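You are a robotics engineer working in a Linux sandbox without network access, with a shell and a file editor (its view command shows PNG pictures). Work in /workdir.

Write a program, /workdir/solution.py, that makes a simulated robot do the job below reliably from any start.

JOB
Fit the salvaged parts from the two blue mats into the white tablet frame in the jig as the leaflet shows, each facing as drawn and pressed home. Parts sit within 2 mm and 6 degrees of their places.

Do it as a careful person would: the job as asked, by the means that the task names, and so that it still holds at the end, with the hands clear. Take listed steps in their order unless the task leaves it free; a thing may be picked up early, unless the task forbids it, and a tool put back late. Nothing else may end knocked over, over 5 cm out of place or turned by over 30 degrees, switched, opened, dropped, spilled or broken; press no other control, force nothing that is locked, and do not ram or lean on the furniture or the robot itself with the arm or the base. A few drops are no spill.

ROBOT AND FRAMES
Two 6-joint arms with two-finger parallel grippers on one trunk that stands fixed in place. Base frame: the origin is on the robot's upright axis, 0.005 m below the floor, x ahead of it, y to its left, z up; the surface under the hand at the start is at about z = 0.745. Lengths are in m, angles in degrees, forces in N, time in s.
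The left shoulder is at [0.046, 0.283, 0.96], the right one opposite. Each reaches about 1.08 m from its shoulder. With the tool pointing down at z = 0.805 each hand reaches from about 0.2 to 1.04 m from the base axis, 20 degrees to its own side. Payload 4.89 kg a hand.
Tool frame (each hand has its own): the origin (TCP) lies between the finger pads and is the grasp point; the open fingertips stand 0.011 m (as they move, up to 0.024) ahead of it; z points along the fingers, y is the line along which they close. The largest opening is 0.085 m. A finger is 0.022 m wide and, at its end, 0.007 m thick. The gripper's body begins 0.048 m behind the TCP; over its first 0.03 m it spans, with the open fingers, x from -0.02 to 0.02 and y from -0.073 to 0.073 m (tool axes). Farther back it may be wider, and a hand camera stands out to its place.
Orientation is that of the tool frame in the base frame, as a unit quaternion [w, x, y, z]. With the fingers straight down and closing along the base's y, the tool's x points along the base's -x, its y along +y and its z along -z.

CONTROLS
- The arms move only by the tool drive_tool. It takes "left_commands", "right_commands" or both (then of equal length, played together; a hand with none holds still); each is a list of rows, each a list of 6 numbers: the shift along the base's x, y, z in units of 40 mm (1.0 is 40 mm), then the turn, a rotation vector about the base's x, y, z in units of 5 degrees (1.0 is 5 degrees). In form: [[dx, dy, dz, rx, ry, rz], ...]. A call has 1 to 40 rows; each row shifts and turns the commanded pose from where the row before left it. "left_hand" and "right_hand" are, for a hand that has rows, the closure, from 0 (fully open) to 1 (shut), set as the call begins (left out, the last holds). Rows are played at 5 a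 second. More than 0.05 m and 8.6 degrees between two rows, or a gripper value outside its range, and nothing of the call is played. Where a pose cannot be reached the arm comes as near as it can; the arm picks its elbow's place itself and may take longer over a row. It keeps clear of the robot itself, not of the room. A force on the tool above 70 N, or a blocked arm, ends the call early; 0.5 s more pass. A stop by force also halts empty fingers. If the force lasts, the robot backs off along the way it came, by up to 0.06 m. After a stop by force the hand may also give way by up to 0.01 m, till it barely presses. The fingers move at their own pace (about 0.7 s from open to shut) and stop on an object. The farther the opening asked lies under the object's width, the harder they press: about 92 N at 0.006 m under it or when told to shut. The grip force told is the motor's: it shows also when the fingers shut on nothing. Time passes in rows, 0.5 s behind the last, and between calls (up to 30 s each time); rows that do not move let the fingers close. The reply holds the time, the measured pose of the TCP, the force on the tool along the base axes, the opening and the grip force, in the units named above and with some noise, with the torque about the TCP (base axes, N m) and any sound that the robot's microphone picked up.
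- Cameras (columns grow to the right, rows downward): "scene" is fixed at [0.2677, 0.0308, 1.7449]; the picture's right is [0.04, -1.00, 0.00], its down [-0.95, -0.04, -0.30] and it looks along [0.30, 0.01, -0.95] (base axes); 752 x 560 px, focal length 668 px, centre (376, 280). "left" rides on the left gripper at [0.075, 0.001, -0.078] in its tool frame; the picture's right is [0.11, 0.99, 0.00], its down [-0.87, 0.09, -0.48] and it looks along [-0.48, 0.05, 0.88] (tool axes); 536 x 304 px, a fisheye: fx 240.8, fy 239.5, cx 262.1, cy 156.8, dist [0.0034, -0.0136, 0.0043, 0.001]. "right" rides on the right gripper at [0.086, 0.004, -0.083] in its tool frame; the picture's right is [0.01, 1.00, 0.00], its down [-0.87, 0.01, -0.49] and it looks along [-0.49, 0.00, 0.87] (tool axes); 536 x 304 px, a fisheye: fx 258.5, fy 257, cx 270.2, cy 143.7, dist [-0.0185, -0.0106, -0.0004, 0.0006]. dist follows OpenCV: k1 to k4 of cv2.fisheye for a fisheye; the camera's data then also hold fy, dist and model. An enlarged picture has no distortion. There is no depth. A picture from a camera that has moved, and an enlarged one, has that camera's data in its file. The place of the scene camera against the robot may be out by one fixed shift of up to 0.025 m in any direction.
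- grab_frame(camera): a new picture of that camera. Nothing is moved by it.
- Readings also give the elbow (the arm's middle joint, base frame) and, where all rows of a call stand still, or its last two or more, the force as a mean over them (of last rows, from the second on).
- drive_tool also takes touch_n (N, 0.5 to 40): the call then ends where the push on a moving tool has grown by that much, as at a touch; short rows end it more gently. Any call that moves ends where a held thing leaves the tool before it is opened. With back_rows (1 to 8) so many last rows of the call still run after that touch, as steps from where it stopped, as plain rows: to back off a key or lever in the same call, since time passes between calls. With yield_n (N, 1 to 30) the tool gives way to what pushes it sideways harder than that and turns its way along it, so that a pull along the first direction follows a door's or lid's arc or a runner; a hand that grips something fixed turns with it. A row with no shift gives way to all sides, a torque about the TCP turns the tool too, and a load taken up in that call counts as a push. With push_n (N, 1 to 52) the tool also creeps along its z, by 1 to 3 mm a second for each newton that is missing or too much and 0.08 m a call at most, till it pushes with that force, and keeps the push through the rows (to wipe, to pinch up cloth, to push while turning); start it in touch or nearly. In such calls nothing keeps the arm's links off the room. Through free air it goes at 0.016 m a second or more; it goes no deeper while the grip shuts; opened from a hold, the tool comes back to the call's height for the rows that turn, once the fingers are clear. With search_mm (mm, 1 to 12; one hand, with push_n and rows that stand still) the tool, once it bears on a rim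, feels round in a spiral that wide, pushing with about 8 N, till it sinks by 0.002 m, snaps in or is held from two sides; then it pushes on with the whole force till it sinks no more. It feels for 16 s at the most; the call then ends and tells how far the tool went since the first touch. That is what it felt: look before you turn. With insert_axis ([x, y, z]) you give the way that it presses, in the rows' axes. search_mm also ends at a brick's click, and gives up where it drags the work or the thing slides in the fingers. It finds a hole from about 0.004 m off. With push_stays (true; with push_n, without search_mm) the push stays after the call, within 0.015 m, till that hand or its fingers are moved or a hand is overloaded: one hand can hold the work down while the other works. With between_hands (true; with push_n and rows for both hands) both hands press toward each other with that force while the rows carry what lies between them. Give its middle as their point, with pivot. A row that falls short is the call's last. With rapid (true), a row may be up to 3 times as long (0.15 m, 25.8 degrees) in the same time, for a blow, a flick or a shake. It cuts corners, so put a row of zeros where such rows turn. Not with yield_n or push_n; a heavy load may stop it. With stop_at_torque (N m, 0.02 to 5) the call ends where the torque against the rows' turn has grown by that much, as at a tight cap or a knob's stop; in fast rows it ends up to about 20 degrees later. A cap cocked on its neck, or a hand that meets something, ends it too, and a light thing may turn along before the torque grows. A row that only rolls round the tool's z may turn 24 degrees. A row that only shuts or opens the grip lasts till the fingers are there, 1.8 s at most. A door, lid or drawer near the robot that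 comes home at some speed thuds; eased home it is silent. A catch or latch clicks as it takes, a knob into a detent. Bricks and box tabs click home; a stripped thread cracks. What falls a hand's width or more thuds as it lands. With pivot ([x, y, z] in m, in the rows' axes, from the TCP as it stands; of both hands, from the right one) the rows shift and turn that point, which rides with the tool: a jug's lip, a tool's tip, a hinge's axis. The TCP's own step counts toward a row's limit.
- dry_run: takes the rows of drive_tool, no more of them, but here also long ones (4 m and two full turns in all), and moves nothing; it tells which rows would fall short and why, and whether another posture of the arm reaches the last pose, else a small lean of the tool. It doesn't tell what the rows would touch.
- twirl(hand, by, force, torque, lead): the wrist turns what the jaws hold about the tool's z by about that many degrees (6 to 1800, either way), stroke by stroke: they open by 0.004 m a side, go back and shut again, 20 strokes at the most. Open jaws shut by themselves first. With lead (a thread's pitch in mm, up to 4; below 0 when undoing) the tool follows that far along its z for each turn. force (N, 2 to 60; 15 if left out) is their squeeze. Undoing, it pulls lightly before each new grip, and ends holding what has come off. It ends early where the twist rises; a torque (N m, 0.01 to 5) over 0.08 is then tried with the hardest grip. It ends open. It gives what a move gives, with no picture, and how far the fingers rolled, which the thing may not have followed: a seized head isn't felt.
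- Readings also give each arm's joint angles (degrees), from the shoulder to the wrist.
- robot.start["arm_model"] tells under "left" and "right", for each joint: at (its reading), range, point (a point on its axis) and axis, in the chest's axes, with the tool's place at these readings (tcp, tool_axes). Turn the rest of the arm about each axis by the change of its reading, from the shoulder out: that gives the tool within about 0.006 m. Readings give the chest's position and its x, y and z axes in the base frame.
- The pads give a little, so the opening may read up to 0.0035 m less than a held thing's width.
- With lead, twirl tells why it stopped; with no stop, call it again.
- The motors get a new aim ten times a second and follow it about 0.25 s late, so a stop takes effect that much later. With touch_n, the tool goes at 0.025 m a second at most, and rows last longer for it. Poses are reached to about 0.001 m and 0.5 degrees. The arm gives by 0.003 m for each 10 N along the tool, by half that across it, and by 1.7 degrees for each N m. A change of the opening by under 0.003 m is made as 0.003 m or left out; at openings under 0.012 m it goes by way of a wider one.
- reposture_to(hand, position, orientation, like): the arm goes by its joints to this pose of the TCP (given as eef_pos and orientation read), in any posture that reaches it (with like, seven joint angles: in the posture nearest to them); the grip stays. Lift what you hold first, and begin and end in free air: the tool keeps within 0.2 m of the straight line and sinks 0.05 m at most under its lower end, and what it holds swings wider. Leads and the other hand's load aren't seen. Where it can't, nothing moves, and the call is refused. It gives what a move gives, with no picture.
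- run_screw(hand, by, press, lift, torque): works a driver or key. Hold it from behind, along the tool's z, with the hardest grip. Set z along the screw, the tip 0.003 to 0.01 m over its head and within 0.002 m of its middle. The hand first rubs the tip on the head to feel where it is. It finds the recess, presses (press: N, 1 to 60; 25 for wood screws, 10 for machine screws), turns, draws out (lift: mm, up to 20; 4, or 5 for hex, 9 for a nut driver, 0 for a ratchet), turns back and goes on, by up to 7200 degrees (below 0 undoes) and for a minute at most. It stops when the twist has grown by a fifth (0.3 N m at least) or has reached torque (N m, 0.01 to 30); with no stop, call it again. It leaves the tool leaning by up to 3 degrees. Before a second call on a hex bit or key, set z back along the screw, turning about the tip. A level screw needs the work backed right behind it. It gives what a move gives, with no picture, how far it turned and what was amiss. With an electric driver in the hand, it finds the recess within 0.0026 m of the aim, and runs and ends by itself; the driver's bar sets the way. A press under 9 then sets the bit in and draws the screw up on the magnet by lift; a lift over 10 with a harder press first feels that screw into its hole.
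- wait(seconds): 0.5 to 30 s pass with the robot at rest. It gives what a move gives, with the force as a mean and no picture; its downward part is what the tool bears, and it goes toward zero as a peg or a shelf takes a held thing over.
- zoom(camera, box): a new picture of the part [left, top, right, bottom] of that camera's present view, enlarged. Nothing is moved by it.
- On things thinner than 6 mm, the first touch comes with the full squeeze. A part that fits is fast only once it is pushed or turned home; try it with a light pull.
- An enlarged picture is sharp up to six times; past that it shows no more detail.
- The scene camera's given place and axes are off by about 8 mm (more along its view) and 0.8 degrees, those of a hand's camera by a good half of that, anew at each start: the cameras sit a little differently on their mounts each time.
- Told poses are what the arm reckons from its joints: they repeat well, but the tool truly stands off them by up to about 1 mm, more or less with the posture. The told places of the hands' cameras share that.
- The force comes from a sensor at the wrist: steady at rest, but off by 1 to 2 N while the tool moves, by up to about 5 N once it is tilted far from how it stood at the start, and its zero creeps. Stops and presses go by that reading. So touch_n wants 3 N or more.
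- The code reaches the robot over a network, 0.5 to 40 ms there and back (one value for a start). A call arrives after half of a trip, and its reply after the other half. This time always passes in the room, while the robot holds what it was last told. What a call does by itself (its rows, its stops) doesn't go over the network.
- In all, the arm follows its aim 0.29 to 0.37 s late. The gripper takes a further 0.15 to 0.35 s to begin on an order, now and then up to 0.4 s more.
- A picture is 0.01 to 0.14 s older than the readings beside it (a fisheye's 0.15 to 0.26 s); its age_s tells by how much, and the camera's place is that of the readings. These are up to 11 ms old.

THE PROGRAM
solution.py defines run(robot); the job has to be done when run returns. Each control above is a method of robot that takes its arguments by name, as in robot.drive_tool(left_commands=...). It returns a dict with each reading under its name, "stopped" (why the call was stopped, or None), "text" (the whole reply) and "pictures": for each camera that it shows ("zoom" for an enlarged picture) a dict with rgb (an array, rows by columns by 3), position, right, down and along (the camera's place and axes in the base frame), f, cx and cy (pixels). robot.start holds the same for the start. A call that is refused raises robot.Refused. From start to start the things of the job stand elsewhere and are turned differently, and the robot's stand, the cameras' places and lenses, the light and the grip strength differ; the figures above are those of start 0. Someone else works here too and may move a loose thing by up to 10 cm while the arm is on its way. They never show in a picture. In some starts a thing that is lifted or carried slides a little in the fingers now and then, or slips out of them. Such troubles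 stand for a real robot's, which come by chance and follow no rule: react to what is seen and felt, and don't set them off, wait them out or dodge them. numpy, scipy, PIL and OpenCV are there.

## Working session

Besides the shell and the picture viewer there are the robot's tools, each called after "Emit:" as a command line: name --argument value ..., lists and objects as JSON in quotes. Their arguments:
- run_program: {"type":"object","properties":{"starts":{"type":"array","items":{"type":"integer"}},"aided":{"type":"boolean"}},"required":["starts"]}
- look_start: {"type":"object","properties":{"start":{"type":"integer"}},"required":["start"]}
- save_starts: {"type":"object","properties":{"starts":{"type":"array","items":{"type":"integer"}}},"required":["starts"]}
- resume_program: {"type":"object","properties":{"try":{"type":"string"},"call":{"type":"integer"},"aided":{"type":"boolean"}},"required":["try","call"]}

Start 0 reads:
time: 0.0
left_eef_pos: [0.6688, 0.2217, 1.0029]
left_orientation: [0.001, 0.0, 1.0, 0.0]
left_force: [0.0, 0.0, 0.0]
left_wrist_torque: [0.0, 0.0, 0.0]
left_gripper_width: 0.0851
left_grasp_force: 0.1
left_joint angles: [5.9, 20.7, 0.0, 86.0, 106.8, 90.0, 6.0]
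left_elbow: [0.209, 0.3969, 1.358]
right_eef_pos: [0.5904, -0.2666, 1.0796]
right_orientation: [0.0, 0.001, 1.0, 0.0]
right_force: [0.0, 0.0, 0.0]
right_wrist_torque: [0.0, 0.0, 0.0]
right_gripper_width: 0.0851
right_grasp_force: 0.1
right_joint angles: [2.1, 6.6, 0.0, 92.3, 98.9, 90.0, 2.1]
right_elbow: [0.1081, -0.4108, 1.3821]
chest position: [0.0001, 0.0002, 0.96]
chest axes: [[1.0, -0.0004, 0.0], [0.0004, 1.0, 0.0], [0.0, 0.0, 1.0]]
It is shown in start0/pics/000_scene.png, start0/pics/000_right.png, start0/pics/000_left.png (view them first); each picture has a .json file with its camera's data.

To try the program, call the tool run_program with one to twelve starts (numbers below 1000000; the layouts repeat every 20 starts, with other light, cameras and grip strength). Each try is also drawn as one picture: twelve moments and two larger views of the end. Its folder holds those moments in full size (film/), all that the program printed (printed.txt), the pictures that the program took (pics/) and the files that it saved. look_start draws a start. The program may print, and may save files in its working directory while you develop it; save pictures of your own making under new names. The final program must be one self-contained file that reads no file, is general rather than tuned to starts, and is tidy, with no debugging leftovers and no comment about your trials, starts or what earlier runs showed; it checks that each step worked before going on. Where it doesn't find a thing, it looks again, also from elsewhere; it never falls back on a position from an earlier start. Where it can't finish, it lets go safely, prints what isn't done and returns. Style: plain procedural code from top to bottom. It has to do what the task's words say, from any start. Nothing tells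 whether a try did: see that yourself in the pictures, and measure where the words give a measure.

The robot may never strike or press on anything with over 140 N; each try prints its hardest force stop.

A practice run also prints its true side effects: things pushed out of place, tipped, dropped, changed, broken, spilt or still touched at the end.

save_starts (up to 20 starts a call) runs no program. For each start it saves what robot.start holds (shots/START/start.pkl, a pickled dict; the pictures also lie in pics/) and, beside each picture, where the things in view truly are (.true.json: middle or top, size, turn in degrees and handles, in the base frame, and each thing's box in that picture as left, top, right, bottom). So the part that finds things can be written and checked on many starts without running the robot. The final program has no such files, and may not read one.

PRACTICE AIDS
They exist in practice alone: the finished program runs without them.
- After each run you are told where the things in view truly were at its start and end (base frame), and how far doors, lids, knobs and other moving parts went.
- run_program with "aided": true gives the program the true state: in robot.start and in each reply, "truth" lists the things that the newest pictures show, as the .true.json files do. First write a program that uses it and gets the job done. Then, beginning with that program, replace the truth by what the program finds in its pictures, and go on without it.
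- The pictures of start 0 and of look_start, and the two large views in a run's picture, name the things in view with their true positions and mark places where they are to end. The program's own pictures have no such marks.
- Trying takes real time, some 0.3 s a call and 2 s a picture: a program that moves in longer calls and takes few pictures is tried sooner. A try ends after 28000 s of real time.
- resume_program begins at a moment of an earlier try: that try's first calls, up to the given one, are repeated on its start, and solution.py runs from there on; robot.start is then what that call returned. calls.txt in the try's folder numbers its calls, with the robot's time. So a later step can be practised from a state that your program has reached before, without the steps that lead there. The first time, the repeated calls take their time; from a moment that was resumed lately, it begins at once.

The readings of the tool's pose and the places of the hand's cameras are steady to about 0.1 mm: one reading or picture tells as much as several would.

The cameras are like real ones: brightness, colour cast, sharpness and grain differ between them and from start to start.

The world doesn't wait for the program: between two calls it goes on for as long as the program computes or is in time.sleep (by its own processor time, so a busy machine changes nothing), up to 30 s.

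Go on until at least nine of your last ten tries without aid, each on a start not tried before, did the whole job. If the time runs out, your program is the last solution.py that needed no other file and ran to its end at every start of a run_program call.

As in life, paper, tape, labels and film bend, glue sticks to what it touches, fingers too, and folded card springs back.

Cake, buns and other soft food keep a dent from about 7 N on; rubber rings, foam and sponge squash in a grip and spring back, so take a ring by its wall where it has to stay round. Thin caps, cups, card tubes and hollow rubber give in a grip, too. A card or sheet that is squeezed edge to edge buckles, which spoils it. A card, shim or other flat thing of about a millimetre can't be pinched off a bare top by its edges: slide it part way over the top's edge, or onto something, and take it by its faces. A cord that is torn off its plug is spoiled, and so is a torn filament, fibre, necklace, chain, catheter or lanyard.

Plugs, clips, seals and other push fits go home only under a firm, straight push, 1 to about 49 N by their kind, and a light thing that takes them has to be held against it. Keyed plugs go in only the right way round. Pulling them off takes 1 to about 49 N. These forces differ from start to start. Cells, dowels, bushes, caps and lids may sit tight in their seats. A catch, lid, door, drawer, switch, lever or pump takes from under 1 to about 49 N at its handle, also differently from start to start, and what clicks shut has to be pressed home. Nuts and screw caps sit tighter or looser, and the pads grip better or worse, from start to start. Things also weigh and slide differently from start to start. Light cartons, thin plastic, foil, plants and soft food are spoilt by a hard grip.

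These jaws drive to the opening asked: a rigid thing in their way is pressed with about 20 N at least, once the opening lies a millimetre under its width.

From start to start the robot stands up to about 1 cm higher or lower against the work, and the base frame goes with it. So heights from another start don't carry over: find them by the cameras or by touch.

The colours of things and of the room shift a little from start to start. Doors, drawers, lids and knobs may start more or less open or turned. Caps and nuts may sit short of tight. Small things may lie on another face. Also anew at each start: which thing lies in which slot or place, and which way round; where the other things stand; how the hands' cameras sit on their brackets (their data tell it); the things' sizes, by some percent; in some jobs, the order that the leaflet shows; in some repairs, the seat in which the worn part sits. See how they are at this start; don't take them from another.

```bash
cd /workdir && ls -laR . | head -50 && cat start0/pics/*.json; nproc; python3 -c "import cv2, scipy, numpy; print(cv2.__version__, scipy.__version__, numpy.__version__)"
```

```text
.:
total 16
drwxr-xr-x  4 agent agent 4096 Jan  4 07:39 .
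drwxr-xr-x 22 root  root  4096 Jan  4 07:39 ..
drwxr-xr-x  2 agent agent 4096 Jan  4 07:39 pics
drwxr-xr-x  3 agent agent 4096 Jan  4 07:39 start0

./pics:
total 8
drwxr-xr-x 2 agent agent 4096 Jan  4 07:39 .
drwxr-xr-x 4 agent agent 4096 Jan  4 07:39 ..

./start0:
total 12
drwxr-xr-x 3 agent agent 4096 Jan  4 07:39 .
drwxr-xr-x 4 agent agent 4096 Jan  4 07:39 ..
drwxr-xr-x 2 agent agent 4096 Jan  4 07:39 pics

./start0/pics:
total 1196
drwxr-xr-x 2 agent agent   4096 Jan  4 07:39 .
drwxr-xr-x 3 agent agent   4096 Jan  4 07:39 ..
-rw-r--r-- 1 agent agent    273 Jan  1  1970 000_left.json
-rw-r--r-- 1 agent agent 271322 Jan  1  1970 000_left.png
-rw-r--r-- 1 agent agent    274 Jan  1  1970 000_right.json
-rw-r--r-- 1 agent agent 275425 Jan  1  1970 000_right.png
-rw-r--r-- 1 agent agent    197 Jan  1  1970 000_scene.json
-rw-r--r-- 1 agent agent 651256 Jan  1  1970 000_scene.png
{"position": [0.5945, 0.2223, 1.082], "right": [-0.1049, 0.9945, -0.0039], "down": [0.8695, 0.0936, 0.4851], "along": [0.4827, 0.0475, -0.8744], "f": 240.8, "cx": 262.1, "cy": 156.8, "fy": 239.5, "dist": [0.0034, -0.0136, 0.0043, 0.001], "model": "fisheye", "age_s": 0.216}{"position": [0.5048, -0.2637, 1.1618], "right": [-0.0045, 1.0, -0.001], "down": [0.8715, 0.0044, 0.4903], "along": [0.4903, 0.0013, -0.8715], "f": 258.5, "cx": 270.2, "cy": 143.7, "fy": 257.0, "dist": [-0.0185, -0.0106, -0.0004, 0.0006], "model": "fisheye", "age_s": 0.191}{"position": [0.2677, 0.0308, 1.7449], "right": [0.0423, -0.9991, 0.0], "down": [-0.9531, -0.0403, -0.2999], "along": [0.2997, 0.0127, -0.954], "f": 668.5, "cx": 376.0, "cy": 280.0, "age_s": 0.043}2
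4.12.0 1.16.1 2.3.5
```

View /workdir/start0/pics/000_scene.png

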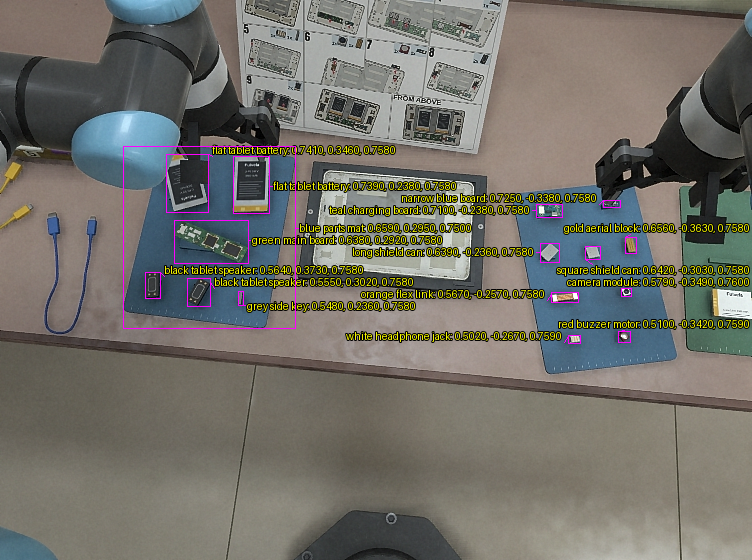

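View /workdir/start0/pics/000_right.png

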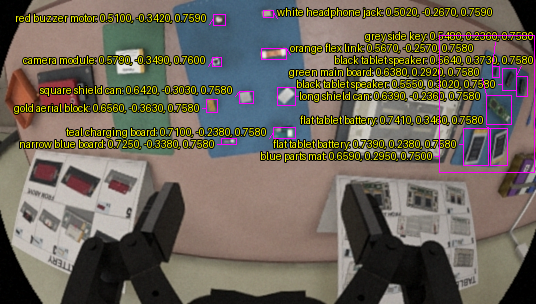

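View /workdir/start0/pics/000_left.png

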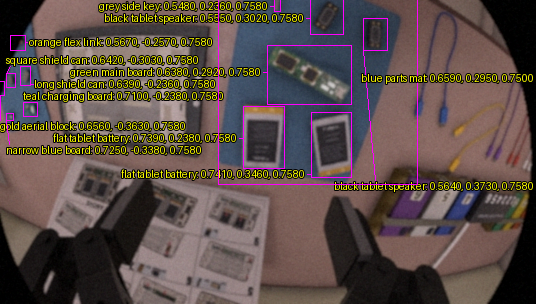

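Emit:
save_starts --starts '[0,1,2,3,4,5,6,7,8,9,10,11,12,13,14,15,16,17,18,19]'

```text
shots/0: start.pkl, pics/000_scene.true.json, pics/000_right.true.json, pics/000_left.true.json
shots/1: start.pkl, pics/000_scene.true.json, pics/000_right.true.json, pics/000_left.true.json
shots/2: start.pkl, pics/000_scene.true.json, pics/000_right.true.json, pics/000_left.true.json
shots/3: start.pkl, pics/000_scene.true.json, pics/000_right.true.json, pics/000_left.true.json
shots/4: start.pkl, pics/000_scene.true.json, pics/000_right.true.json, pics/000_left.true.json
shots/5: start.pkl, pics/000_scene.true.json, pics/000_right.true.json, pics/000_left.true.json
shots/6: start.pkl, pics/000_scene.true.json, pics/000_right.true.json, pics/000_left.true.json
shots/7: start.pkl, pics/000_scene.true.json, pics/000_right.true.json, pics/000_left.true.json
shots/8: start.pkl, pics/000_scene.true.json, pics/000_right.true.json, pics/000_left.true.json
shots/9: start.pkl, pics/000_scene.true.json, pics/000_right.true.json, pics/000_left.true.json
shots/10: start.pkl, pics/000_scene.true.json, pics/000_right.true.json, pics/000_left.true.json
shots/11: start.pkl, pics/000_scene.true.json, pics/000_right.true.json, pics/000_left.true.json
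shots/12: start.pkl, pics/000_scene.true.json, pics/000_right.true.json, pics/000_left.true.json
shots/13: start.pkl, pics/000_scene.true.json, pics/000_right.true.json, pics/000_left.true.json
shots/14: start.pkl, pics/000_scene.true.json, pics/000_right.true.json, pics/000_left.true.json
shots/15: start.pkl, pics/000_scene.true.json, pics/000_right.true.json, pics/000_left.true.json
shots/16: start.pkl, pics/000_scene.true.json, pics/000_right.true.json, pics/000_left.true.json
shots/17: start.pkl, pics/000_scene.true.json, pics/000_right.true.json, pics/000_left.true.json
shots/18: start.pkl, pics/000_scene.true.json, pics/000_right.true.json, pics/000_left.true.json
shots/19: start.pkl, pics/000_scene.true.json, pics/000_right.true.json, pics/000_left.true.json
```

```bash
cd /workdir && ls -R shots | head -30; cat shots/0/pics/*scene*.true.json | python3 -m json.tool --compact | head -c 9000
```

```text
shots:
0
1
10
11
12
13
14
15
16
17
18
19
2
3
4
5
6
7
8
9

shots/0:
pics
start.pkl

shots/0/pics:
000_left.json
000_left.png
000_left.true.json
{"time_s":0.0,"things":[{"name":"flat tablet battery","centre":[0.741,0.346,0.758],"size":[0.055,0.098,0.004],"yaw":109.0,"tilt":0,"foot_top_z":[0.756,0.76],"box":[166,154,208,212]},{"name":"flat tablet battery","centre":[0.739,0.238,0.758],"size":[0.055,0.098,0.004],"yaw":-87.0,"tilt":0,"foot_top_z":[0.756,0.76],"box":[233,156,269,213]},{"name":"black tablet speaker","centre":[0.564,0.373,0.758],"size":[0.02,0.039,0.005],"yaw":97.0,"tilt":0,"foot_top_z":[0.756,0.761],"box":[145,272,160,298]},{"name":"black tablet speaker","centre":[0.555,0.302,0.758],"size":[0.02,0.039,0.005],"yaw":67.0,"tilt":0,"foot_top_z":[0.756,0.761],"box":[187,278,210,306]},{"name":"green main board","centre":[0.638,0.292,0.758],"size":[0.118,0.027,0.004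],"yaw":69.0,"tilt":0,"foot_top_z":[0.756,0.76],"box":[174,220,248,263]},{"name":"teal charging board","centre":[0.71,-0.238,0.758],"size":[0.039,0.02,0.003],"yaw":-89.0,"tilt":0,"foot_top_z":[0.757,0.76],"box":[536,204,562,217]},{"name":"long shield can","centre":[0.639,-0.236,0.758],"size":[0.025,0.018,0.003],"yaw":138.0,"tilt":0,"foot_top_z":[0.757,0.759],"box":[540,243,559,262]},{"name":"square shield can","centre":[0.642,-0.303,0.758],"size":[0.018,0.018,0.003],"yaw":-76.0,"tilt":0,"foot_top_z":[0.757,0.759],"box":[585,246,600,259]},{"name":"orange flex link","centre":[0.567,-0.257,0.758],"size":[0.039,0.012,0.003],"yaw":-81.0,"tilt":0,"foot_top_z":[0.757,0.76],"box":[551,292,578,302]},{"name":"white headphone jack","centre":[0.502,-0.267,0.759],"size":[0.016,0.009,0.005],"yaw":-81.0,"tilt":0,"foot_top_z":[0.757,0.762],"box":[568,335,580,343]},{"name":"gold aerial block","centre":[0.656,-0.363,0.758],"size":[0.012,0.024,0.004],"yaw":-81.0,"tilt":0,"foot_top_z":[0.757,0.76],"box":[625,237,636,253]},{"name":"camera module","centre":[0.579,-0.349,0.76],"size":[0.011,0.011,0.006],"yaw":106.0,"tilt":0,"foot_top_z":[0.757,0.763],"box":[621,288,631,296]},{"name":"red buzzer motor","centre":[0.51,-0.342,0.759],"size":[0.013,0.013,0.005],"yaw":126.0,"tilt":0,"foot_top_z":[0.757,0.762],"box":[618,331,630,342]},{"name":"narrow blue board","centre":[0.725,-0.338,0.758],"size":[0.025,0.01,0.003],"yaw":90.0,"tilt":0,"foot_top_z":[0.757,0.76],"box":[603,200,620,207]},{"name":"grey side key","centre":[0.548,0.236,0.758],"size":[0.004,0.021,0.005],"yaw":-92.0,"tilt":0,"foot_top_z":[0.756,0.761],"box":[238,291,243,305]},{"name":"blue parts mat","centre":[0.659,0.295,0.75],"size":[0.222,0.291,0.011],"yaw":-95.0,"tilt":0,"foot_top_z":[0.745,0.756],"box":[123,146,295,328]}]}
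```

```bash
cd /workdir && python3 -c "
import pickle,json
d=pickle.load(open('shots/0/start.pkl','rb'))
for k,v in d.items():
    if k=='pictures':
        for c,p in v.items(): print(c,{a:(b if a!='rgb' else b.shape) for a,b in p.items()})
    else: print(k,':',v)
names=set()
for s in range(20):
    for c in ['scene','left','right']:
        t=json.load(open(f'shots/{s}/pics/000_{c}.true.json'))
        for x in t['things']: names.add(x['name'])
        if set(t.keys())!={'time_s','things'}: print(t.keys())
print(names)
"
python3 -c "
import cv2,numpy as np
for g in range(5):
    ims=[cv2.imread(f'/workdir/shots/{s}/pics/000_scene.png') for s in range(g*4,g*4+4)]
    cv2.imwrite(f'/tmp/m{g}.png',np.vstack([np.hstack(ims[:2]),np.hstack(ims[2:])]))
"
```

```text
stopped : None
text : time: 0.0
left_eef_pos: [0.6688, 0.2217, 1.0029]
left_orientation: [0.001, 0.0, 1.0, 0.0]
left_force: [0.0, 0.0, 0.0]
left_wrist_torque: [0.0, 0.0, 0.0]
left_gripper_width: 0.0851
left_grasp_force: 0.1
left_joint angles: [5.9, 20.7, 0.0, 86.0, 106.8, 90.0, 6.0]
left_elbow: [0.209, 0.3969, 1.358]
right_eef_pos: [0.5904, -0.2666, 1.0796]
right_orientation: [0.0, 0.001, 1.0, 0.0]
right_force: [0.0, 0.0, 0.0]
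right_wrist_torque: [0.0, 0.0, 0.0]
right_gripper_width: 0.0851
right_grasp_force: 0.1
right_joint angles: [2.1, 6.6, 0.0, 92.3, 98.9, 90.0, 2.1]
right_elbow: [0.1081, -0.4108, 1.3821]
chest position: [0.0001, 0.0002, 0.96]
chest axes: [[1.0, -0.0004, 0.0], [0.0004, 1.0, 0.0], [0.0, 0.0, 1.0]]
time : 0.0
left_eef_pos : [0.6688, 0.2217, 1.0029]
left_orientation : [0.001, 0.0, 1.0, 0.0]
left_force : [0.0, 0.0, 0.0]
left_wrist_torque : [0.0, 0.0, 0.0]
left_gripper_width : 0.0851
left_grasp_force : 0.1
left_joint angles : [5.9, 20.7, 0.0, 86.0, 106.8, 90.0, 6.0]
left_elbow : [0.209, 0.3969, 1.358]
right_eef_pos : [0.5904, -0.2666, 1.0796]
right_orientation : [0.0, 0.001, 1.0, 0.0]
right_force : [0.0, 0.0, 0.0]
right_wrist_torque : [0.0, 0.0, 0.0]
right_gripper_width : 0.0851
right_grasp_force : 0.1
right_joint angles : [2.1, 6.6, 0.0, 92.3, 98.9, 90.0, 2.1]
right_elbow : [0.1081, -0.4108, 1.3821]
chest position : [0.0001, 0.0002, 0.96]
chest axes : [[1.0, -0.0004, 0.0], [0.0004, 1.0, 0.0], [0.0, 0.0, 1.0]]
scene {'position': array([0.2677, 0.0308, 1.7449]), 'right': array([ 0.0423, -0.9991,  0.    ]), 'down': array([-0.9531, -0.0403, -0.2999]), 'along': array([ 0.2997,  0.0127, -0.954 ]), 'f': 668.5, 'cx': 376.0, 'cy': 280.0, 'age_s': 0.043, 'rgb': (560, 752, 3)}
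right {'position': array([ 0.5048, -0.2637,  1.1618]), 'right': array([-0.0045,  1.    , -0.001 ]), 'down': array([0.8715, 0.0044, 0.4903]), 'along': array([ 0.4903,  0.0013, -0.8715]), 'f': 258.5, 'cx': 270.2, 'cy': 143.7, 'fy': 257.0, 'dist': array([-0.0185, -0.0106, -0.0004,  0.0006]), 'model': 'fisheye', 'age_s': 0.191, 'rgb': (304, 536, 3)}
left {'position': array([0.5945, 0.2223, 1.082 ]), 'right': array([-0.1049,  0.9945, -0.0039]), 'down': array([0.8695, 0.0936, 0.4851]), 'along': array([ 0.4827,  0.0475, -0.8744]), 'f': 240.8, 'cx': 262.1, 'cy': 156.8, 'fy': 239.5, 'dist': array([ 0.0034, -0.0136,  0.0043,  0.001 ]), 'model': 'fisheye', 'age_s': 0.216, 'rgb': (304, 536, 3)}
arm_model : {'left': {'at': [5.94, 20.71, 0.0, 86.01, 106.78, 90.04, 5.96], 'range': [[-170.0, 170.0], [-95.0, 112.0], [0.0, 0.0], [2.0, 164.0], [-66.0, 273.0], [-170.0, 170.0], [-175.0, 175.0]], 'point': [[0.06, 0.42, 0.0], [0.0457, 0.2827, 0.0], [0.0457, 0.2827, 0.0], [0.2087, 0.3975, 0.3975], [0.5822, 0.3586, 0.2848], [0.569, 0.2323, 0.2848], [0.6686, 0.222, 0.1849]], 'axis': [[0.0, 0.0, -1.0], [0.1035, 0.9946, 0.0], [0.0, 0.0, 0.0], [0.1035, 0.9946, 0.0], [-0.1035, -0.9946, 0.0], [0.9946, -0.1035, 0.001], [-0.0011, -0.0006, 1.0]], 'slides': [False, False, False, False, False, False, False], 'tcp': [0.6687, 0.2221, 0.0428], 'tool_axes': [[-1.0, -0.0002, -0.0011], [-0.0003, 1.0, 0.0006], [0.0011, 0.0006, -1.0]]}, 'right': {'at': [2.08, 6.57, 0.0, 92.31, 98.87, 89.98, 2.11], 'range': [[-170.0, 170.0], [-95.0, 112.0], [0.0, 0.0], [2.0, 164.0], [-66.0, 273.0], [-170.0, 170.0], [-175.0, 175.0]], 'point': [[0.06, -0.42, 0.0], [0.055, -0.2821, 0.0], [0.055, -0.2821, 0.0], [0.1084, -0.4112, 0.4222], [0.4954, -0.3972, 0.3617], [0.4908, -0.2703, 0.3617], [0.5907, -0.2666, 0.2617]], 'axis': [[0.0, 0.0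, 1.0], [-0.0362, 0.9993, 0.0], [0.0, 0.0, 0.0], [-0.0362, 0.9993, 0.0], [0.0362, -0.9993, 0.0], [-0.9993, -0.0362, 0.0002], [-0.0002, 0.0004, -1.0]], 'slides': [False, False, False, False, False, False, False], 'tcp': [0.5907, -0.2666, 0.1196], 'tool_axes': [[-1.0, 0.0006, 0.0002], [0.0006, 1.0, 0.0004], [-0.0002, 0.0004, -1.0]]}}
{'narrow blue board', 'white headphone jack', 'long shield can', 'teal charging board', 'camera module', 'grey side key', 'flat tablet battery', 'green parts mat', 'gold aerial block', 'red buzzer motor', 'blue parts mat', 'bare tablet frame', 'white battery', 'black tablet speaker', 'square shield can', 'orange flex link', 'green main board'}
```

View /tmp/m0.png

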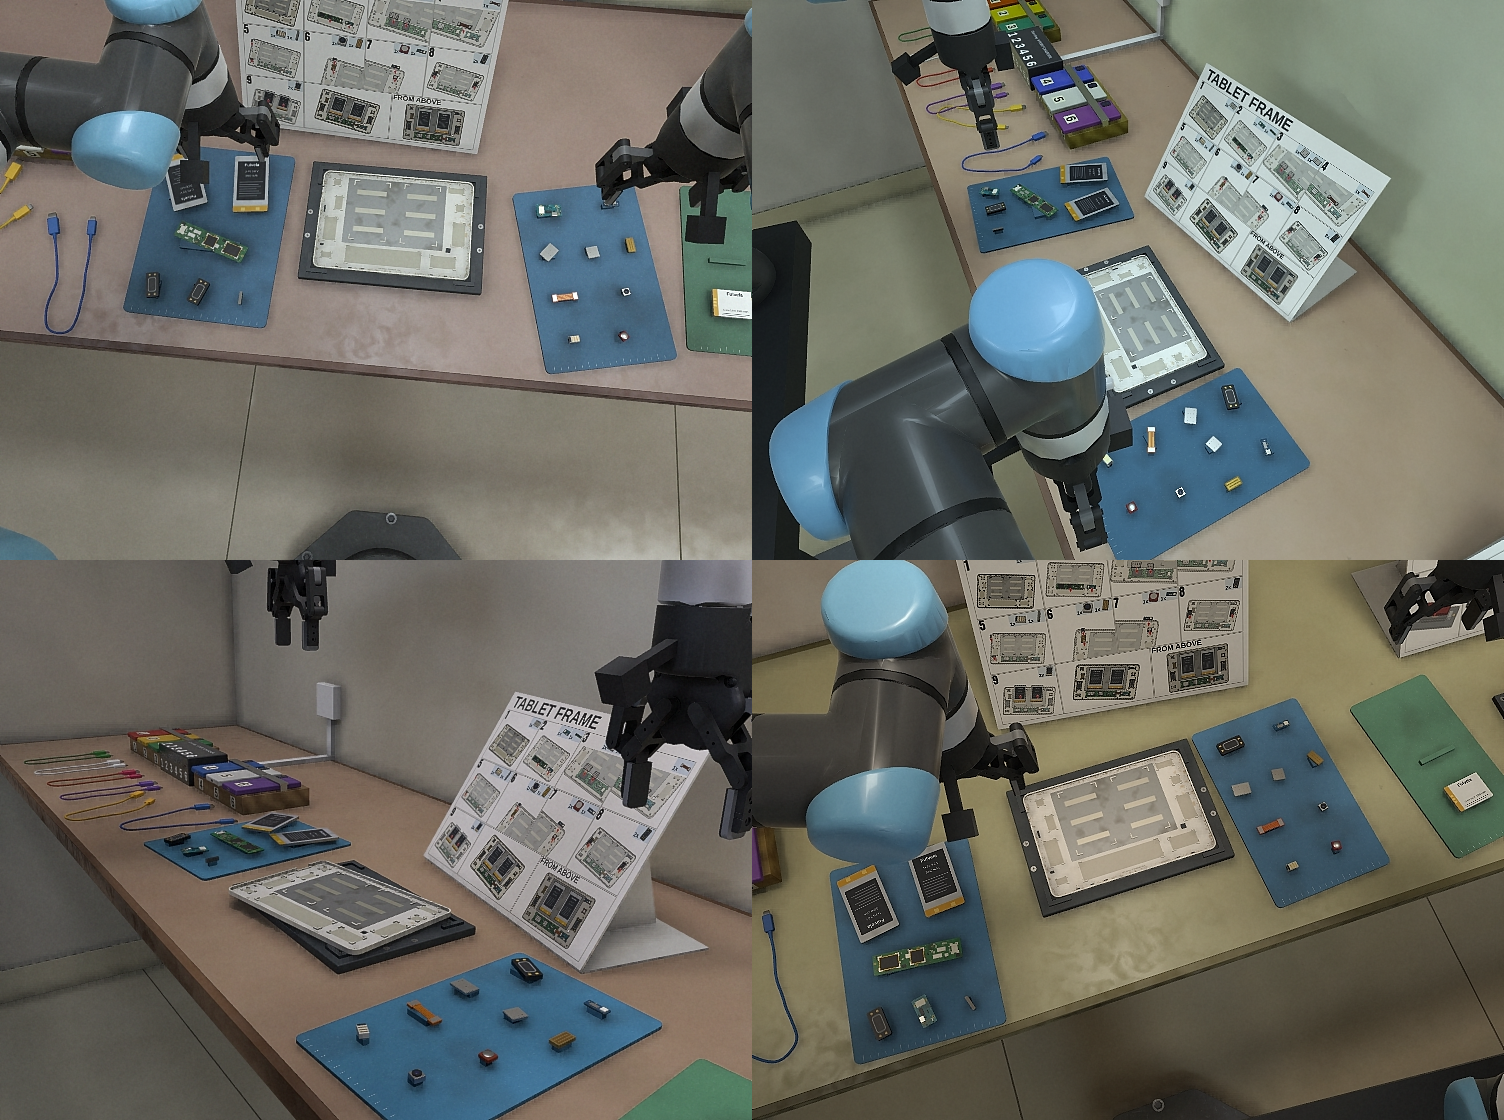

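View /tmp/m1.png

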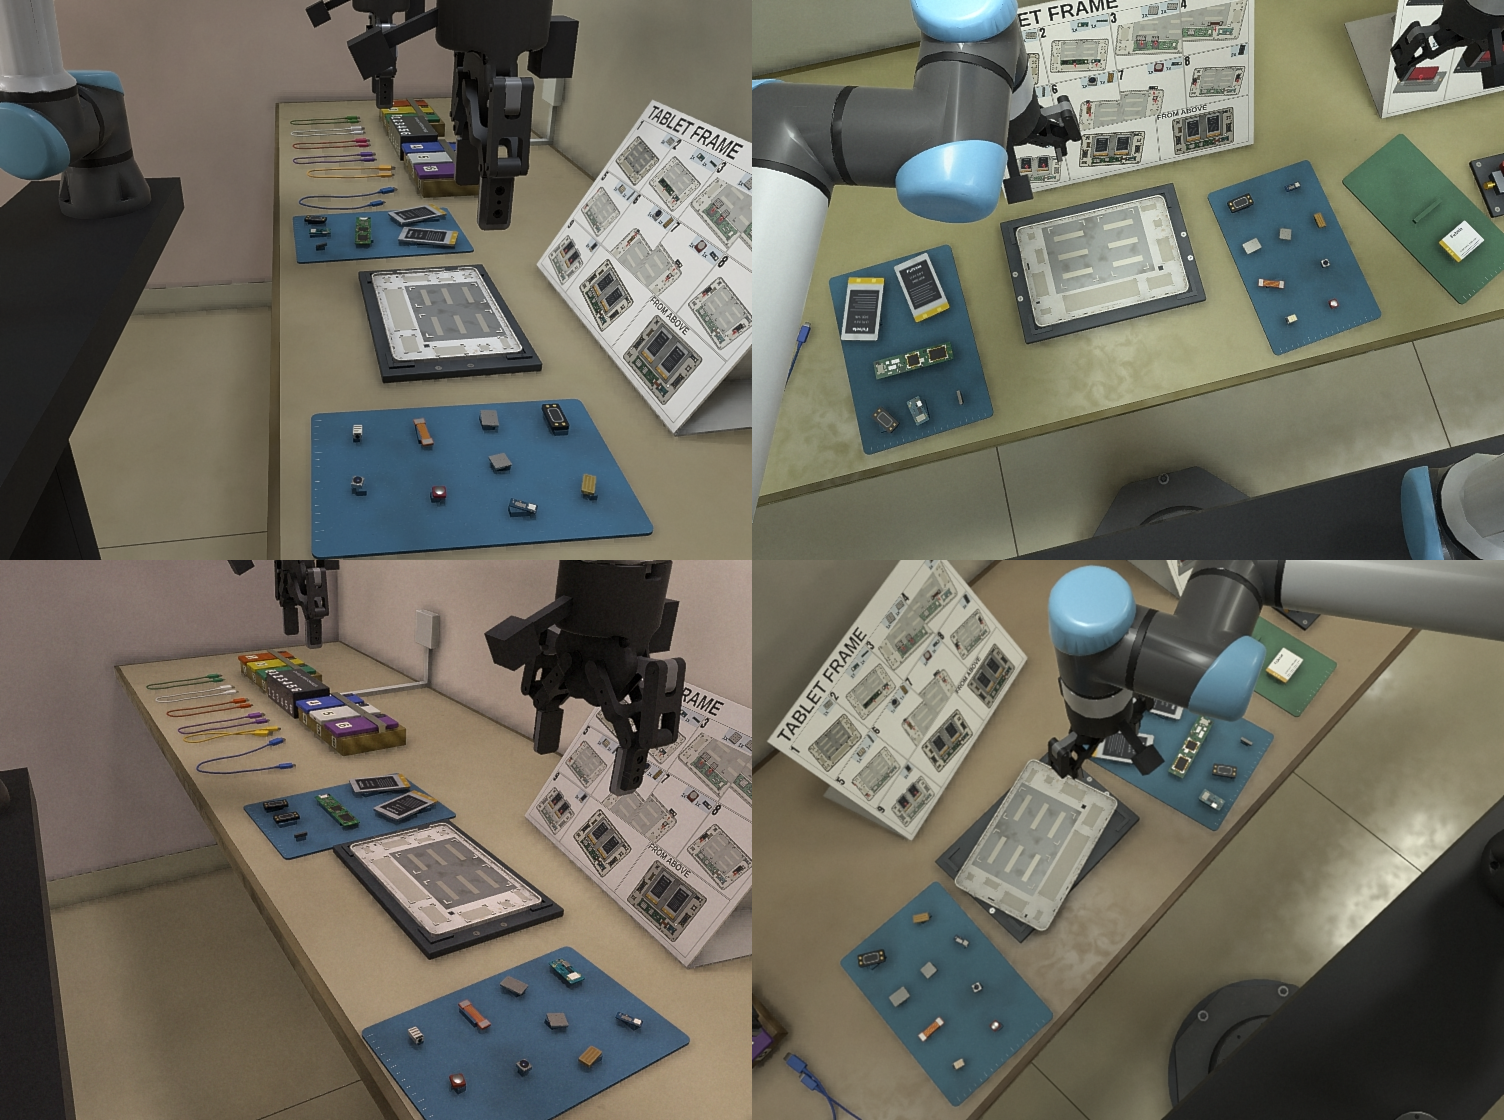

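View /tmp/m2.png

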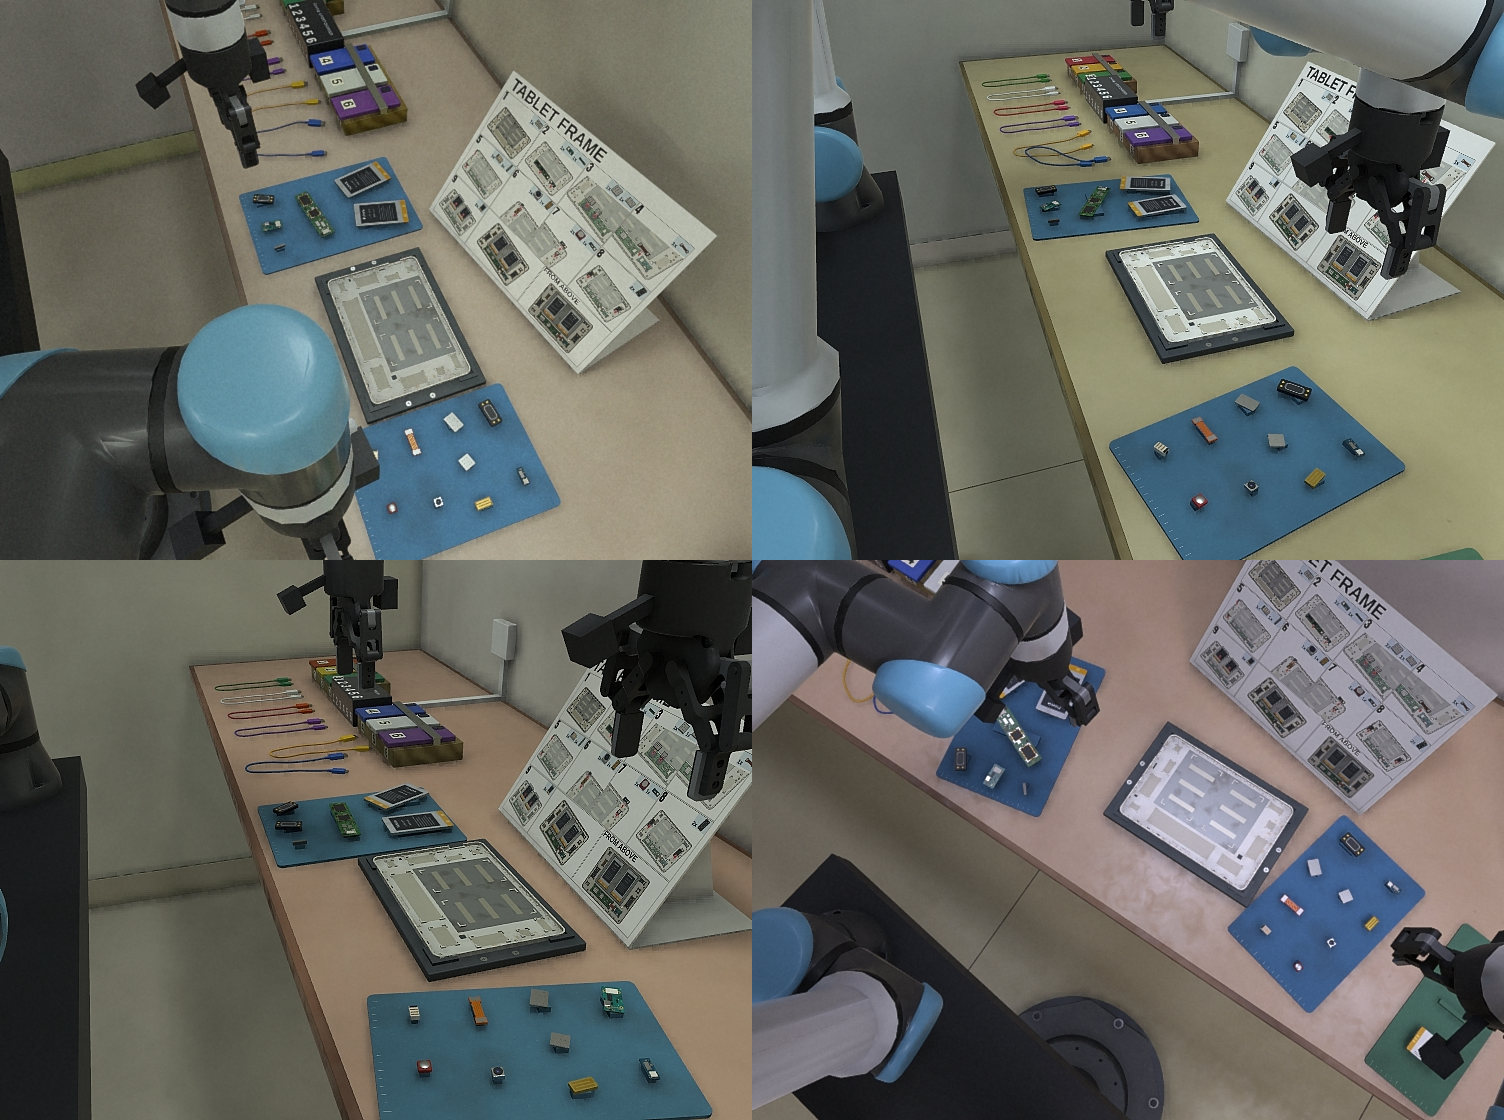

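View /tmp/m3.png

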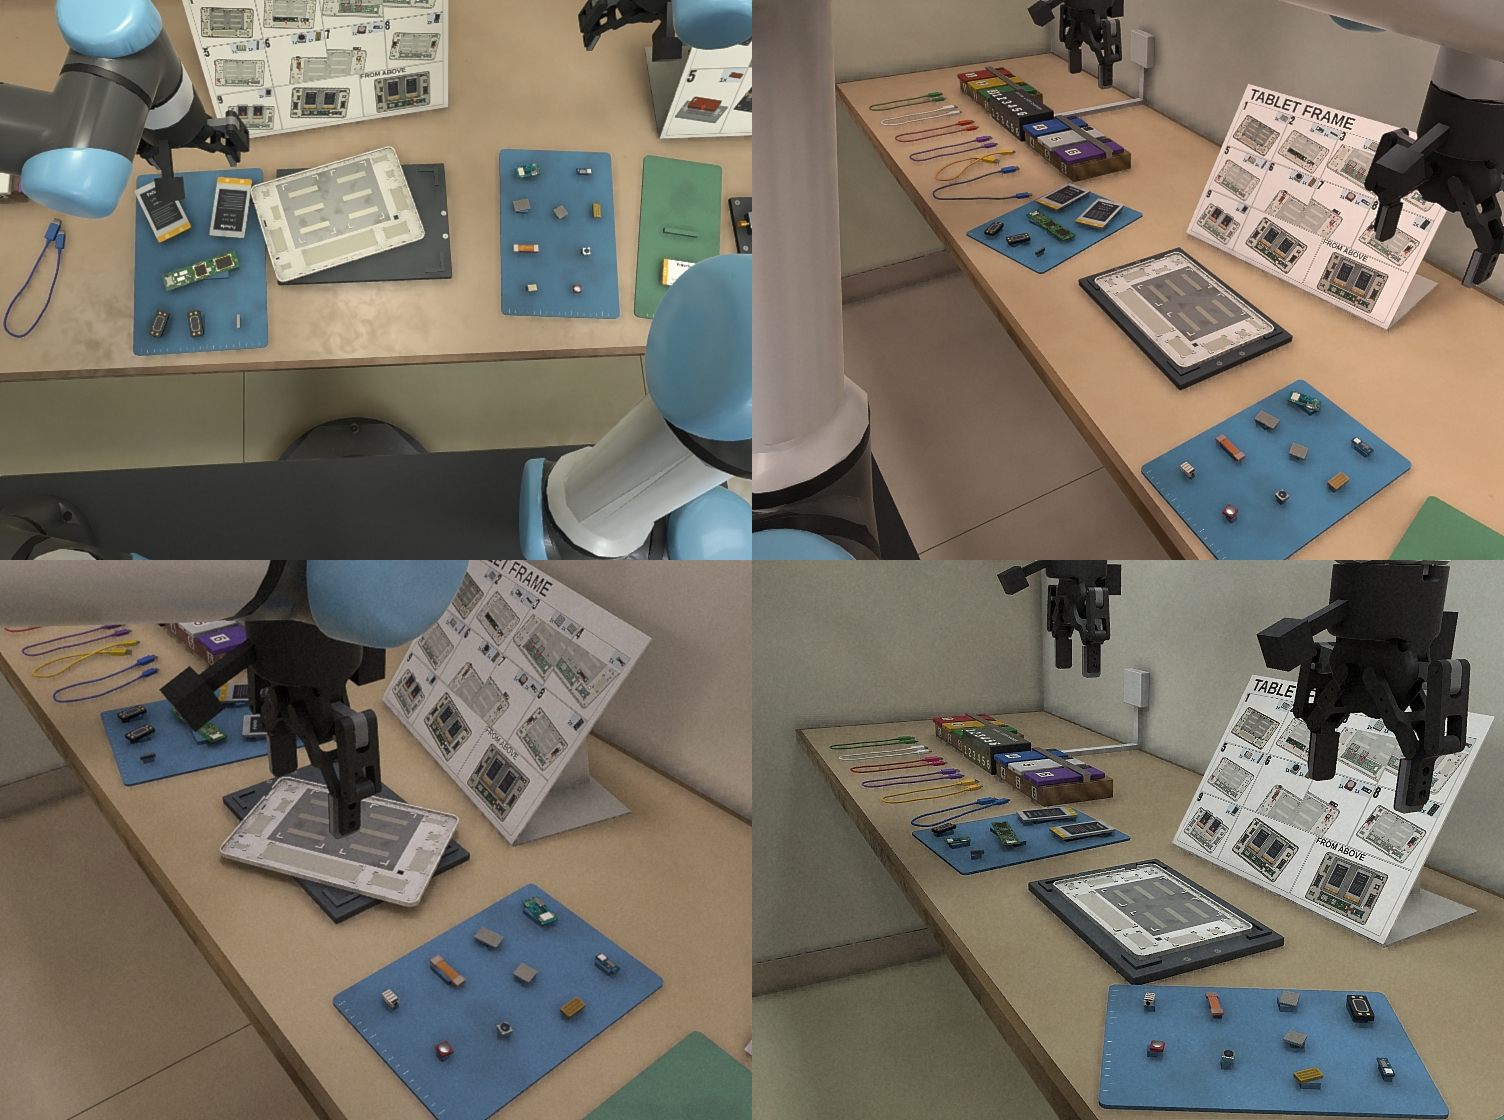

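View /tmp/m4.png

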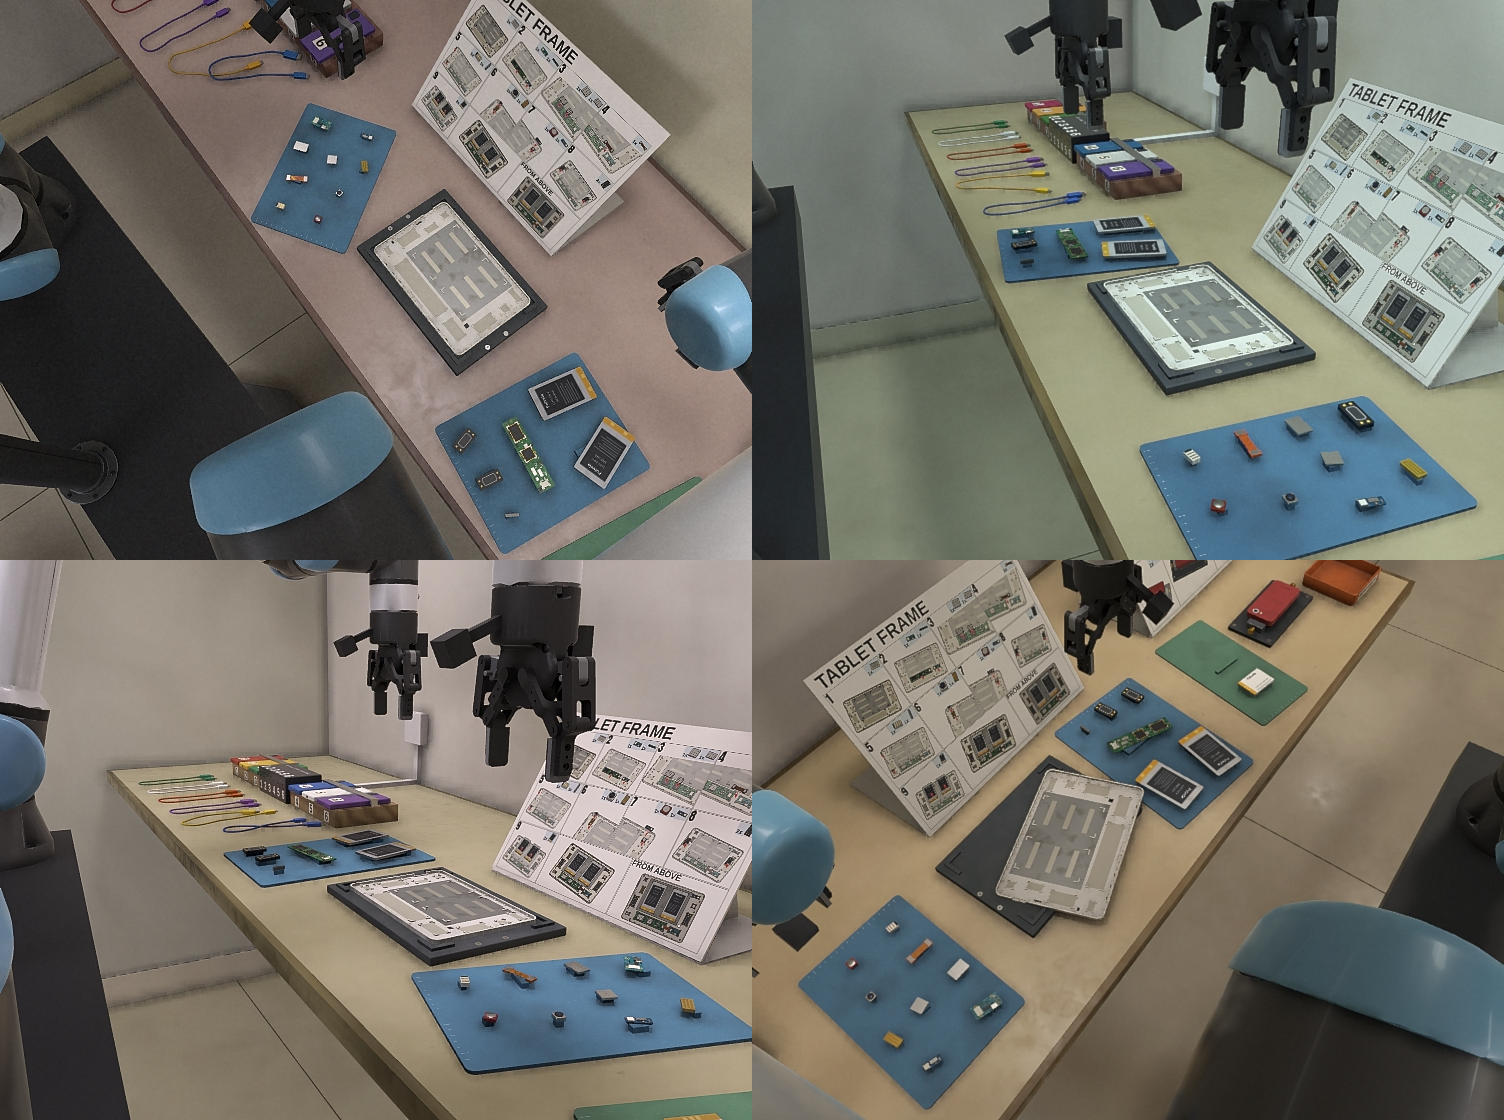

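```bash
cd /workdir && python3 -c "
import pickle,json
for s in range(20):
    d=pickle.load(open(f'shots/{s}/start.pkl','rb'))
    seen={}
    for c in ['scene','left','right']:
        t=json.load(open(f'shots/{s}/pics/000_{c}.true.json'))
        for x in t['things']:
            x.pop('box',None); seen[json.dumps(x)]=x
    print(s,d['left_eef_pos'],d['right_eef_pos'],d['pictures']['scene']['position'],d['pictures']['scene']['f'])
    for x in seen.values():
        if x['name'] in ('bare tablet frame','blue parts mat','green main board'): print('    ',x['name'],x['centre'],x['size'],x['yaw'],x['tilt'],x['foot_top_z'], [k for k in x if k not in ('name','centre','size','yaw','tilt','foot_top_z')])
"
```

```text
0 [0.6688, 0.2217, 1.0029] [0.5904, -0.2666, 1.0796] [0.2677 0.0308 1.7449] 668.5
     green main board [0.638, 0.292, 0.758] [0.118, 0.027, 0.004] 69.0 0 [0.756, 0.76] []
     blue parts mat [0.659, 0.295, 0.75] [0.222, 0.291, 0.011] -95.0 0 [0.745, 0.756] []
1 [0.5426, 0.3657, 1.0608] [0.5408, -0.1468, 1.0012] [ 0.5218 -0.345   1.5691] 572.5
     green main board [0.599, 0.515, 0.757] [0.117, 0.027, 0.004] 121.0 0 [0.755, 0.759] []
     blue parts mat [0.705, -0.075, 0.749] [0.183, 0.306, 0.011] -79.0 0 [0.743, 0.754] []
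2 [0.6207, 0.1747, 1.0714] [0.6656, -0.4456, 0.9835] [ 0.1635 -0.8207  1.129 ] 766.5
     green main board [0.57, 0.305, 0.747] [0.123, 0.029, 0.004] 100.0 0 [0.745, 0.749] []
3 [0.5342, 0.169, 1.0406] [0.6506, -0.4046, 0.9946] [0.1814 0.0983 1.7252] 717.5
     green main board [0.459, 0.312, 0.753] [0.118, 0.028, 0.004] -91.0 0 [0.751, 0.756] []
4 [0.5289, 0.1856, 1.0331] [0.5682, -0.2635, 1.0542] [ 0.4614 -0.7211  1.2227] 678.7
     green main board [0.51, 0.379, 0.751] [0.117, 0.027, 0.004] 86.0 0 [0.749, 0.753] []
     bare tablet frame [0.602, 0.081, 0.753] [0.241, 0.164, 0.006] -87.0 0 [0.75, 0.756] []
5 [0.5925, 0.1201, 1.0835] [0.6367, -0.4265, 1.008] [0.2404 0.0776 1.818 ] 722.4
     green main board [0.47, 0.352, 0.756] [0.117, 0.027, 0.004] 92.0 0 [0.754, 0.758] []
6 [0.5617, 0.2787, 1.0353] [0.5945, -0.2722, 1.0416] [ 0.2201 -0.6653  1.246 ] 687.8
     green main board [0.604, 0.272, 0.752] [0.119, 0.028, 0.004] 92.0 0 [0.75, 0.754] []
     blue parts mat [0.581, -0.266, 0.744] [0.177, 0.285, 0.011] -86.0 0 [0.738, 0.749] []
7 [0.5442, 0.5493, 1.067] [0.5606, 0.0005, 1.0257] [0.2564 0.2393 1.7983] 671.7
     green main board [0.576, -0.194, 0.744] [0.122, 0.028, 0.004] -69.0 0 [0.742, 0.746] []
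     bare tablet frame [0.612, 0.115, 0.75] [0.25, 0.171, 0.006] -69.0 0 [0.747, 0.754] []
8 [0.5595, 0.033, 1.0661] [0.4738, -0.4462, 1.0555] [ 0.4737 -0.5661  1.5852] 579.1
     green main board [0.678, 0.135, 0.747] [0.119, 0.028, 0.004] -86.0 0 [0.745, 0.749] []
9 [0.5896, 0.3215, 1.084] [0.6116, -0.2296, 0.9902] [ 0.1899 -0.6623  1.3457] 637.0
     green main board [0.51, 0.378, 0.758] [0.119, 0.028, 0.004] 55.0 0 [0.755, 0.76] []
     blue parts mat [0.5, -0.261, 0.75] [0.192, 0.282, 0.01] -82.0 0 [0.745, 0.755] []
10 [0.5433, 0.1388, 1.0134] [0.6336, -0.3506, 1.057] [ 0.2492 -0.7853  1.2515] 736.3
     green main board [0.55, 0.225, 0.762] [0.121, 0.028, 0.004] -96.0 0 [0.76, 0.764] []
     blue parts mat [0.572, 0.223, 0.754] [0.212, 0.292, 0.012] -93.0 0 [0.748, 0.76] []
11 [0.5154, 0.3715, 1.0501] [0.5315, -0.1776, 1.0742] [0.3279 0.088  1.7635] 627.7
     green main board [0.505, 0.488, 0.745] [0.119, 0.028, 0.004] 74.0 0 [0.743, 0.747] []
     blue parts mat [0.531, 0.503, 0.738] [0.196, 0.294, 0.011] -72.0 0 [0.732, 0.743] []
12 [0.5382, 0.1556, 1.0148] [0.6908, -0.4118, 0.9999] [ 0.2055 -0.0508  1.7667] 648.7
     green main board [0.466, 0.215, 0.746] [0.123, 0.029, 0.004] 107.0 0 [0.744, 0.748] []
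     blue parts mat [0.49, 0.219, 0.738] [0.213, 0.307, 0.011] -89.0 0 [0.733, 0.744] []
13 [0.6585, 0.2445, 1.0249] [0.6329, -0.3879, 1.0327] [ 0.1288 -0.6687  1.3472] 653.2
     green main board [0.594, 0.286, 0.749] [0.12, 0.028, 0.004] 96.0 0 [0.747, 0.751] []
     blue parts mat [0.614, 0.297, 0.742] [0.199, 0.272, 0.01] -74.0 0 [0.736, 0.747] []
14 [0.7028, 0.3605, 1.0052] [0.5322, -0.1767, 1.0366] [ 0.2901 -0.6061  1.3722] 769.3
     green main board [0.657, 0.423, 0.758] [0.127, 0.03, 0.004] -83.0 0 [0.755, 0.76] []
     blue parts mat [0.681, 0.418, 0.75] [0.222, 0.314, 0.011] -99.0 0 [0.744, 0.755] []
15 [0.6098, 0.2471, 1.0375] [0.6301, -0.2533, 1.0088] [ 0.2466 -0.6734  1.1471] 764.5
     green main board [0.565, 0.433, 0.759] [0.112, 0.026, 0.004] -97.0 0 [0.757, 0.761] []
     blue parts mat [0.605, -0.189, 0.751] [0.187, 0.28, 0.011] -118.0 0 [0.746, 0.757] []
16 [0.531, 0.1805, 1.0754] [0.6317, -0.414, 1.0323] [ 0.1934 -0.3274  1.772 ] 619.7
     green main board [0.437, -0.408, 0.758] [0.117, 0.027, 0.004] -104.0 0 [0.756, 0.761] []
     blue parts mat [0.463, -0.416, 0.751] [0.211, 0.274, 0.011] -103.0 0 [0.745, 0.756] []
17 [0.5543, 0.0825, 0.9908] [0.5576, -0.3379, 1.0701] [ 0.2131 -0.8336  1.2268] 723.7
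     green main board [0.566, 0.193, 0.755] [0.119, 0.028, 0.004] 83.0 0 [0.753, 0.757] []
     blue parts mat [0.587, 0.193, 0.747] [0.206, 0.271, 0.011] -101.0 0 [0.742, 0.753] []
18 [0.651, 0.3452, 0.9957] [0.5352, -0.1665, 0.9936] [ 0.1646 -0.6914  1.0871] 715.1
     green main board [0.524, 0.387, 0.761] [0.112, 0.026, 0.004] -77.0 0 [0.759, 0.763] []
     blue parts mat [0.59, -0.193, 0.753] [0.192, 0.285, 0.01] -103.0 0 [0.748, 0.758] []
19 [0.6644, 0.3463, 1.0334] [0.65, -0.189, 1.0207] [0.2311 0.3953 1.6263] 652.4
     green main board [0.651, -0.285, 0.753] [0.123, 0.029, 0.004] 65.0 0 [0.751, 0.756] []
     blue parts mat [0.621, -0.281, 0.746] [0.202, 0.306, 0.011] 81.0 0 [0.741, 0.751] []
```

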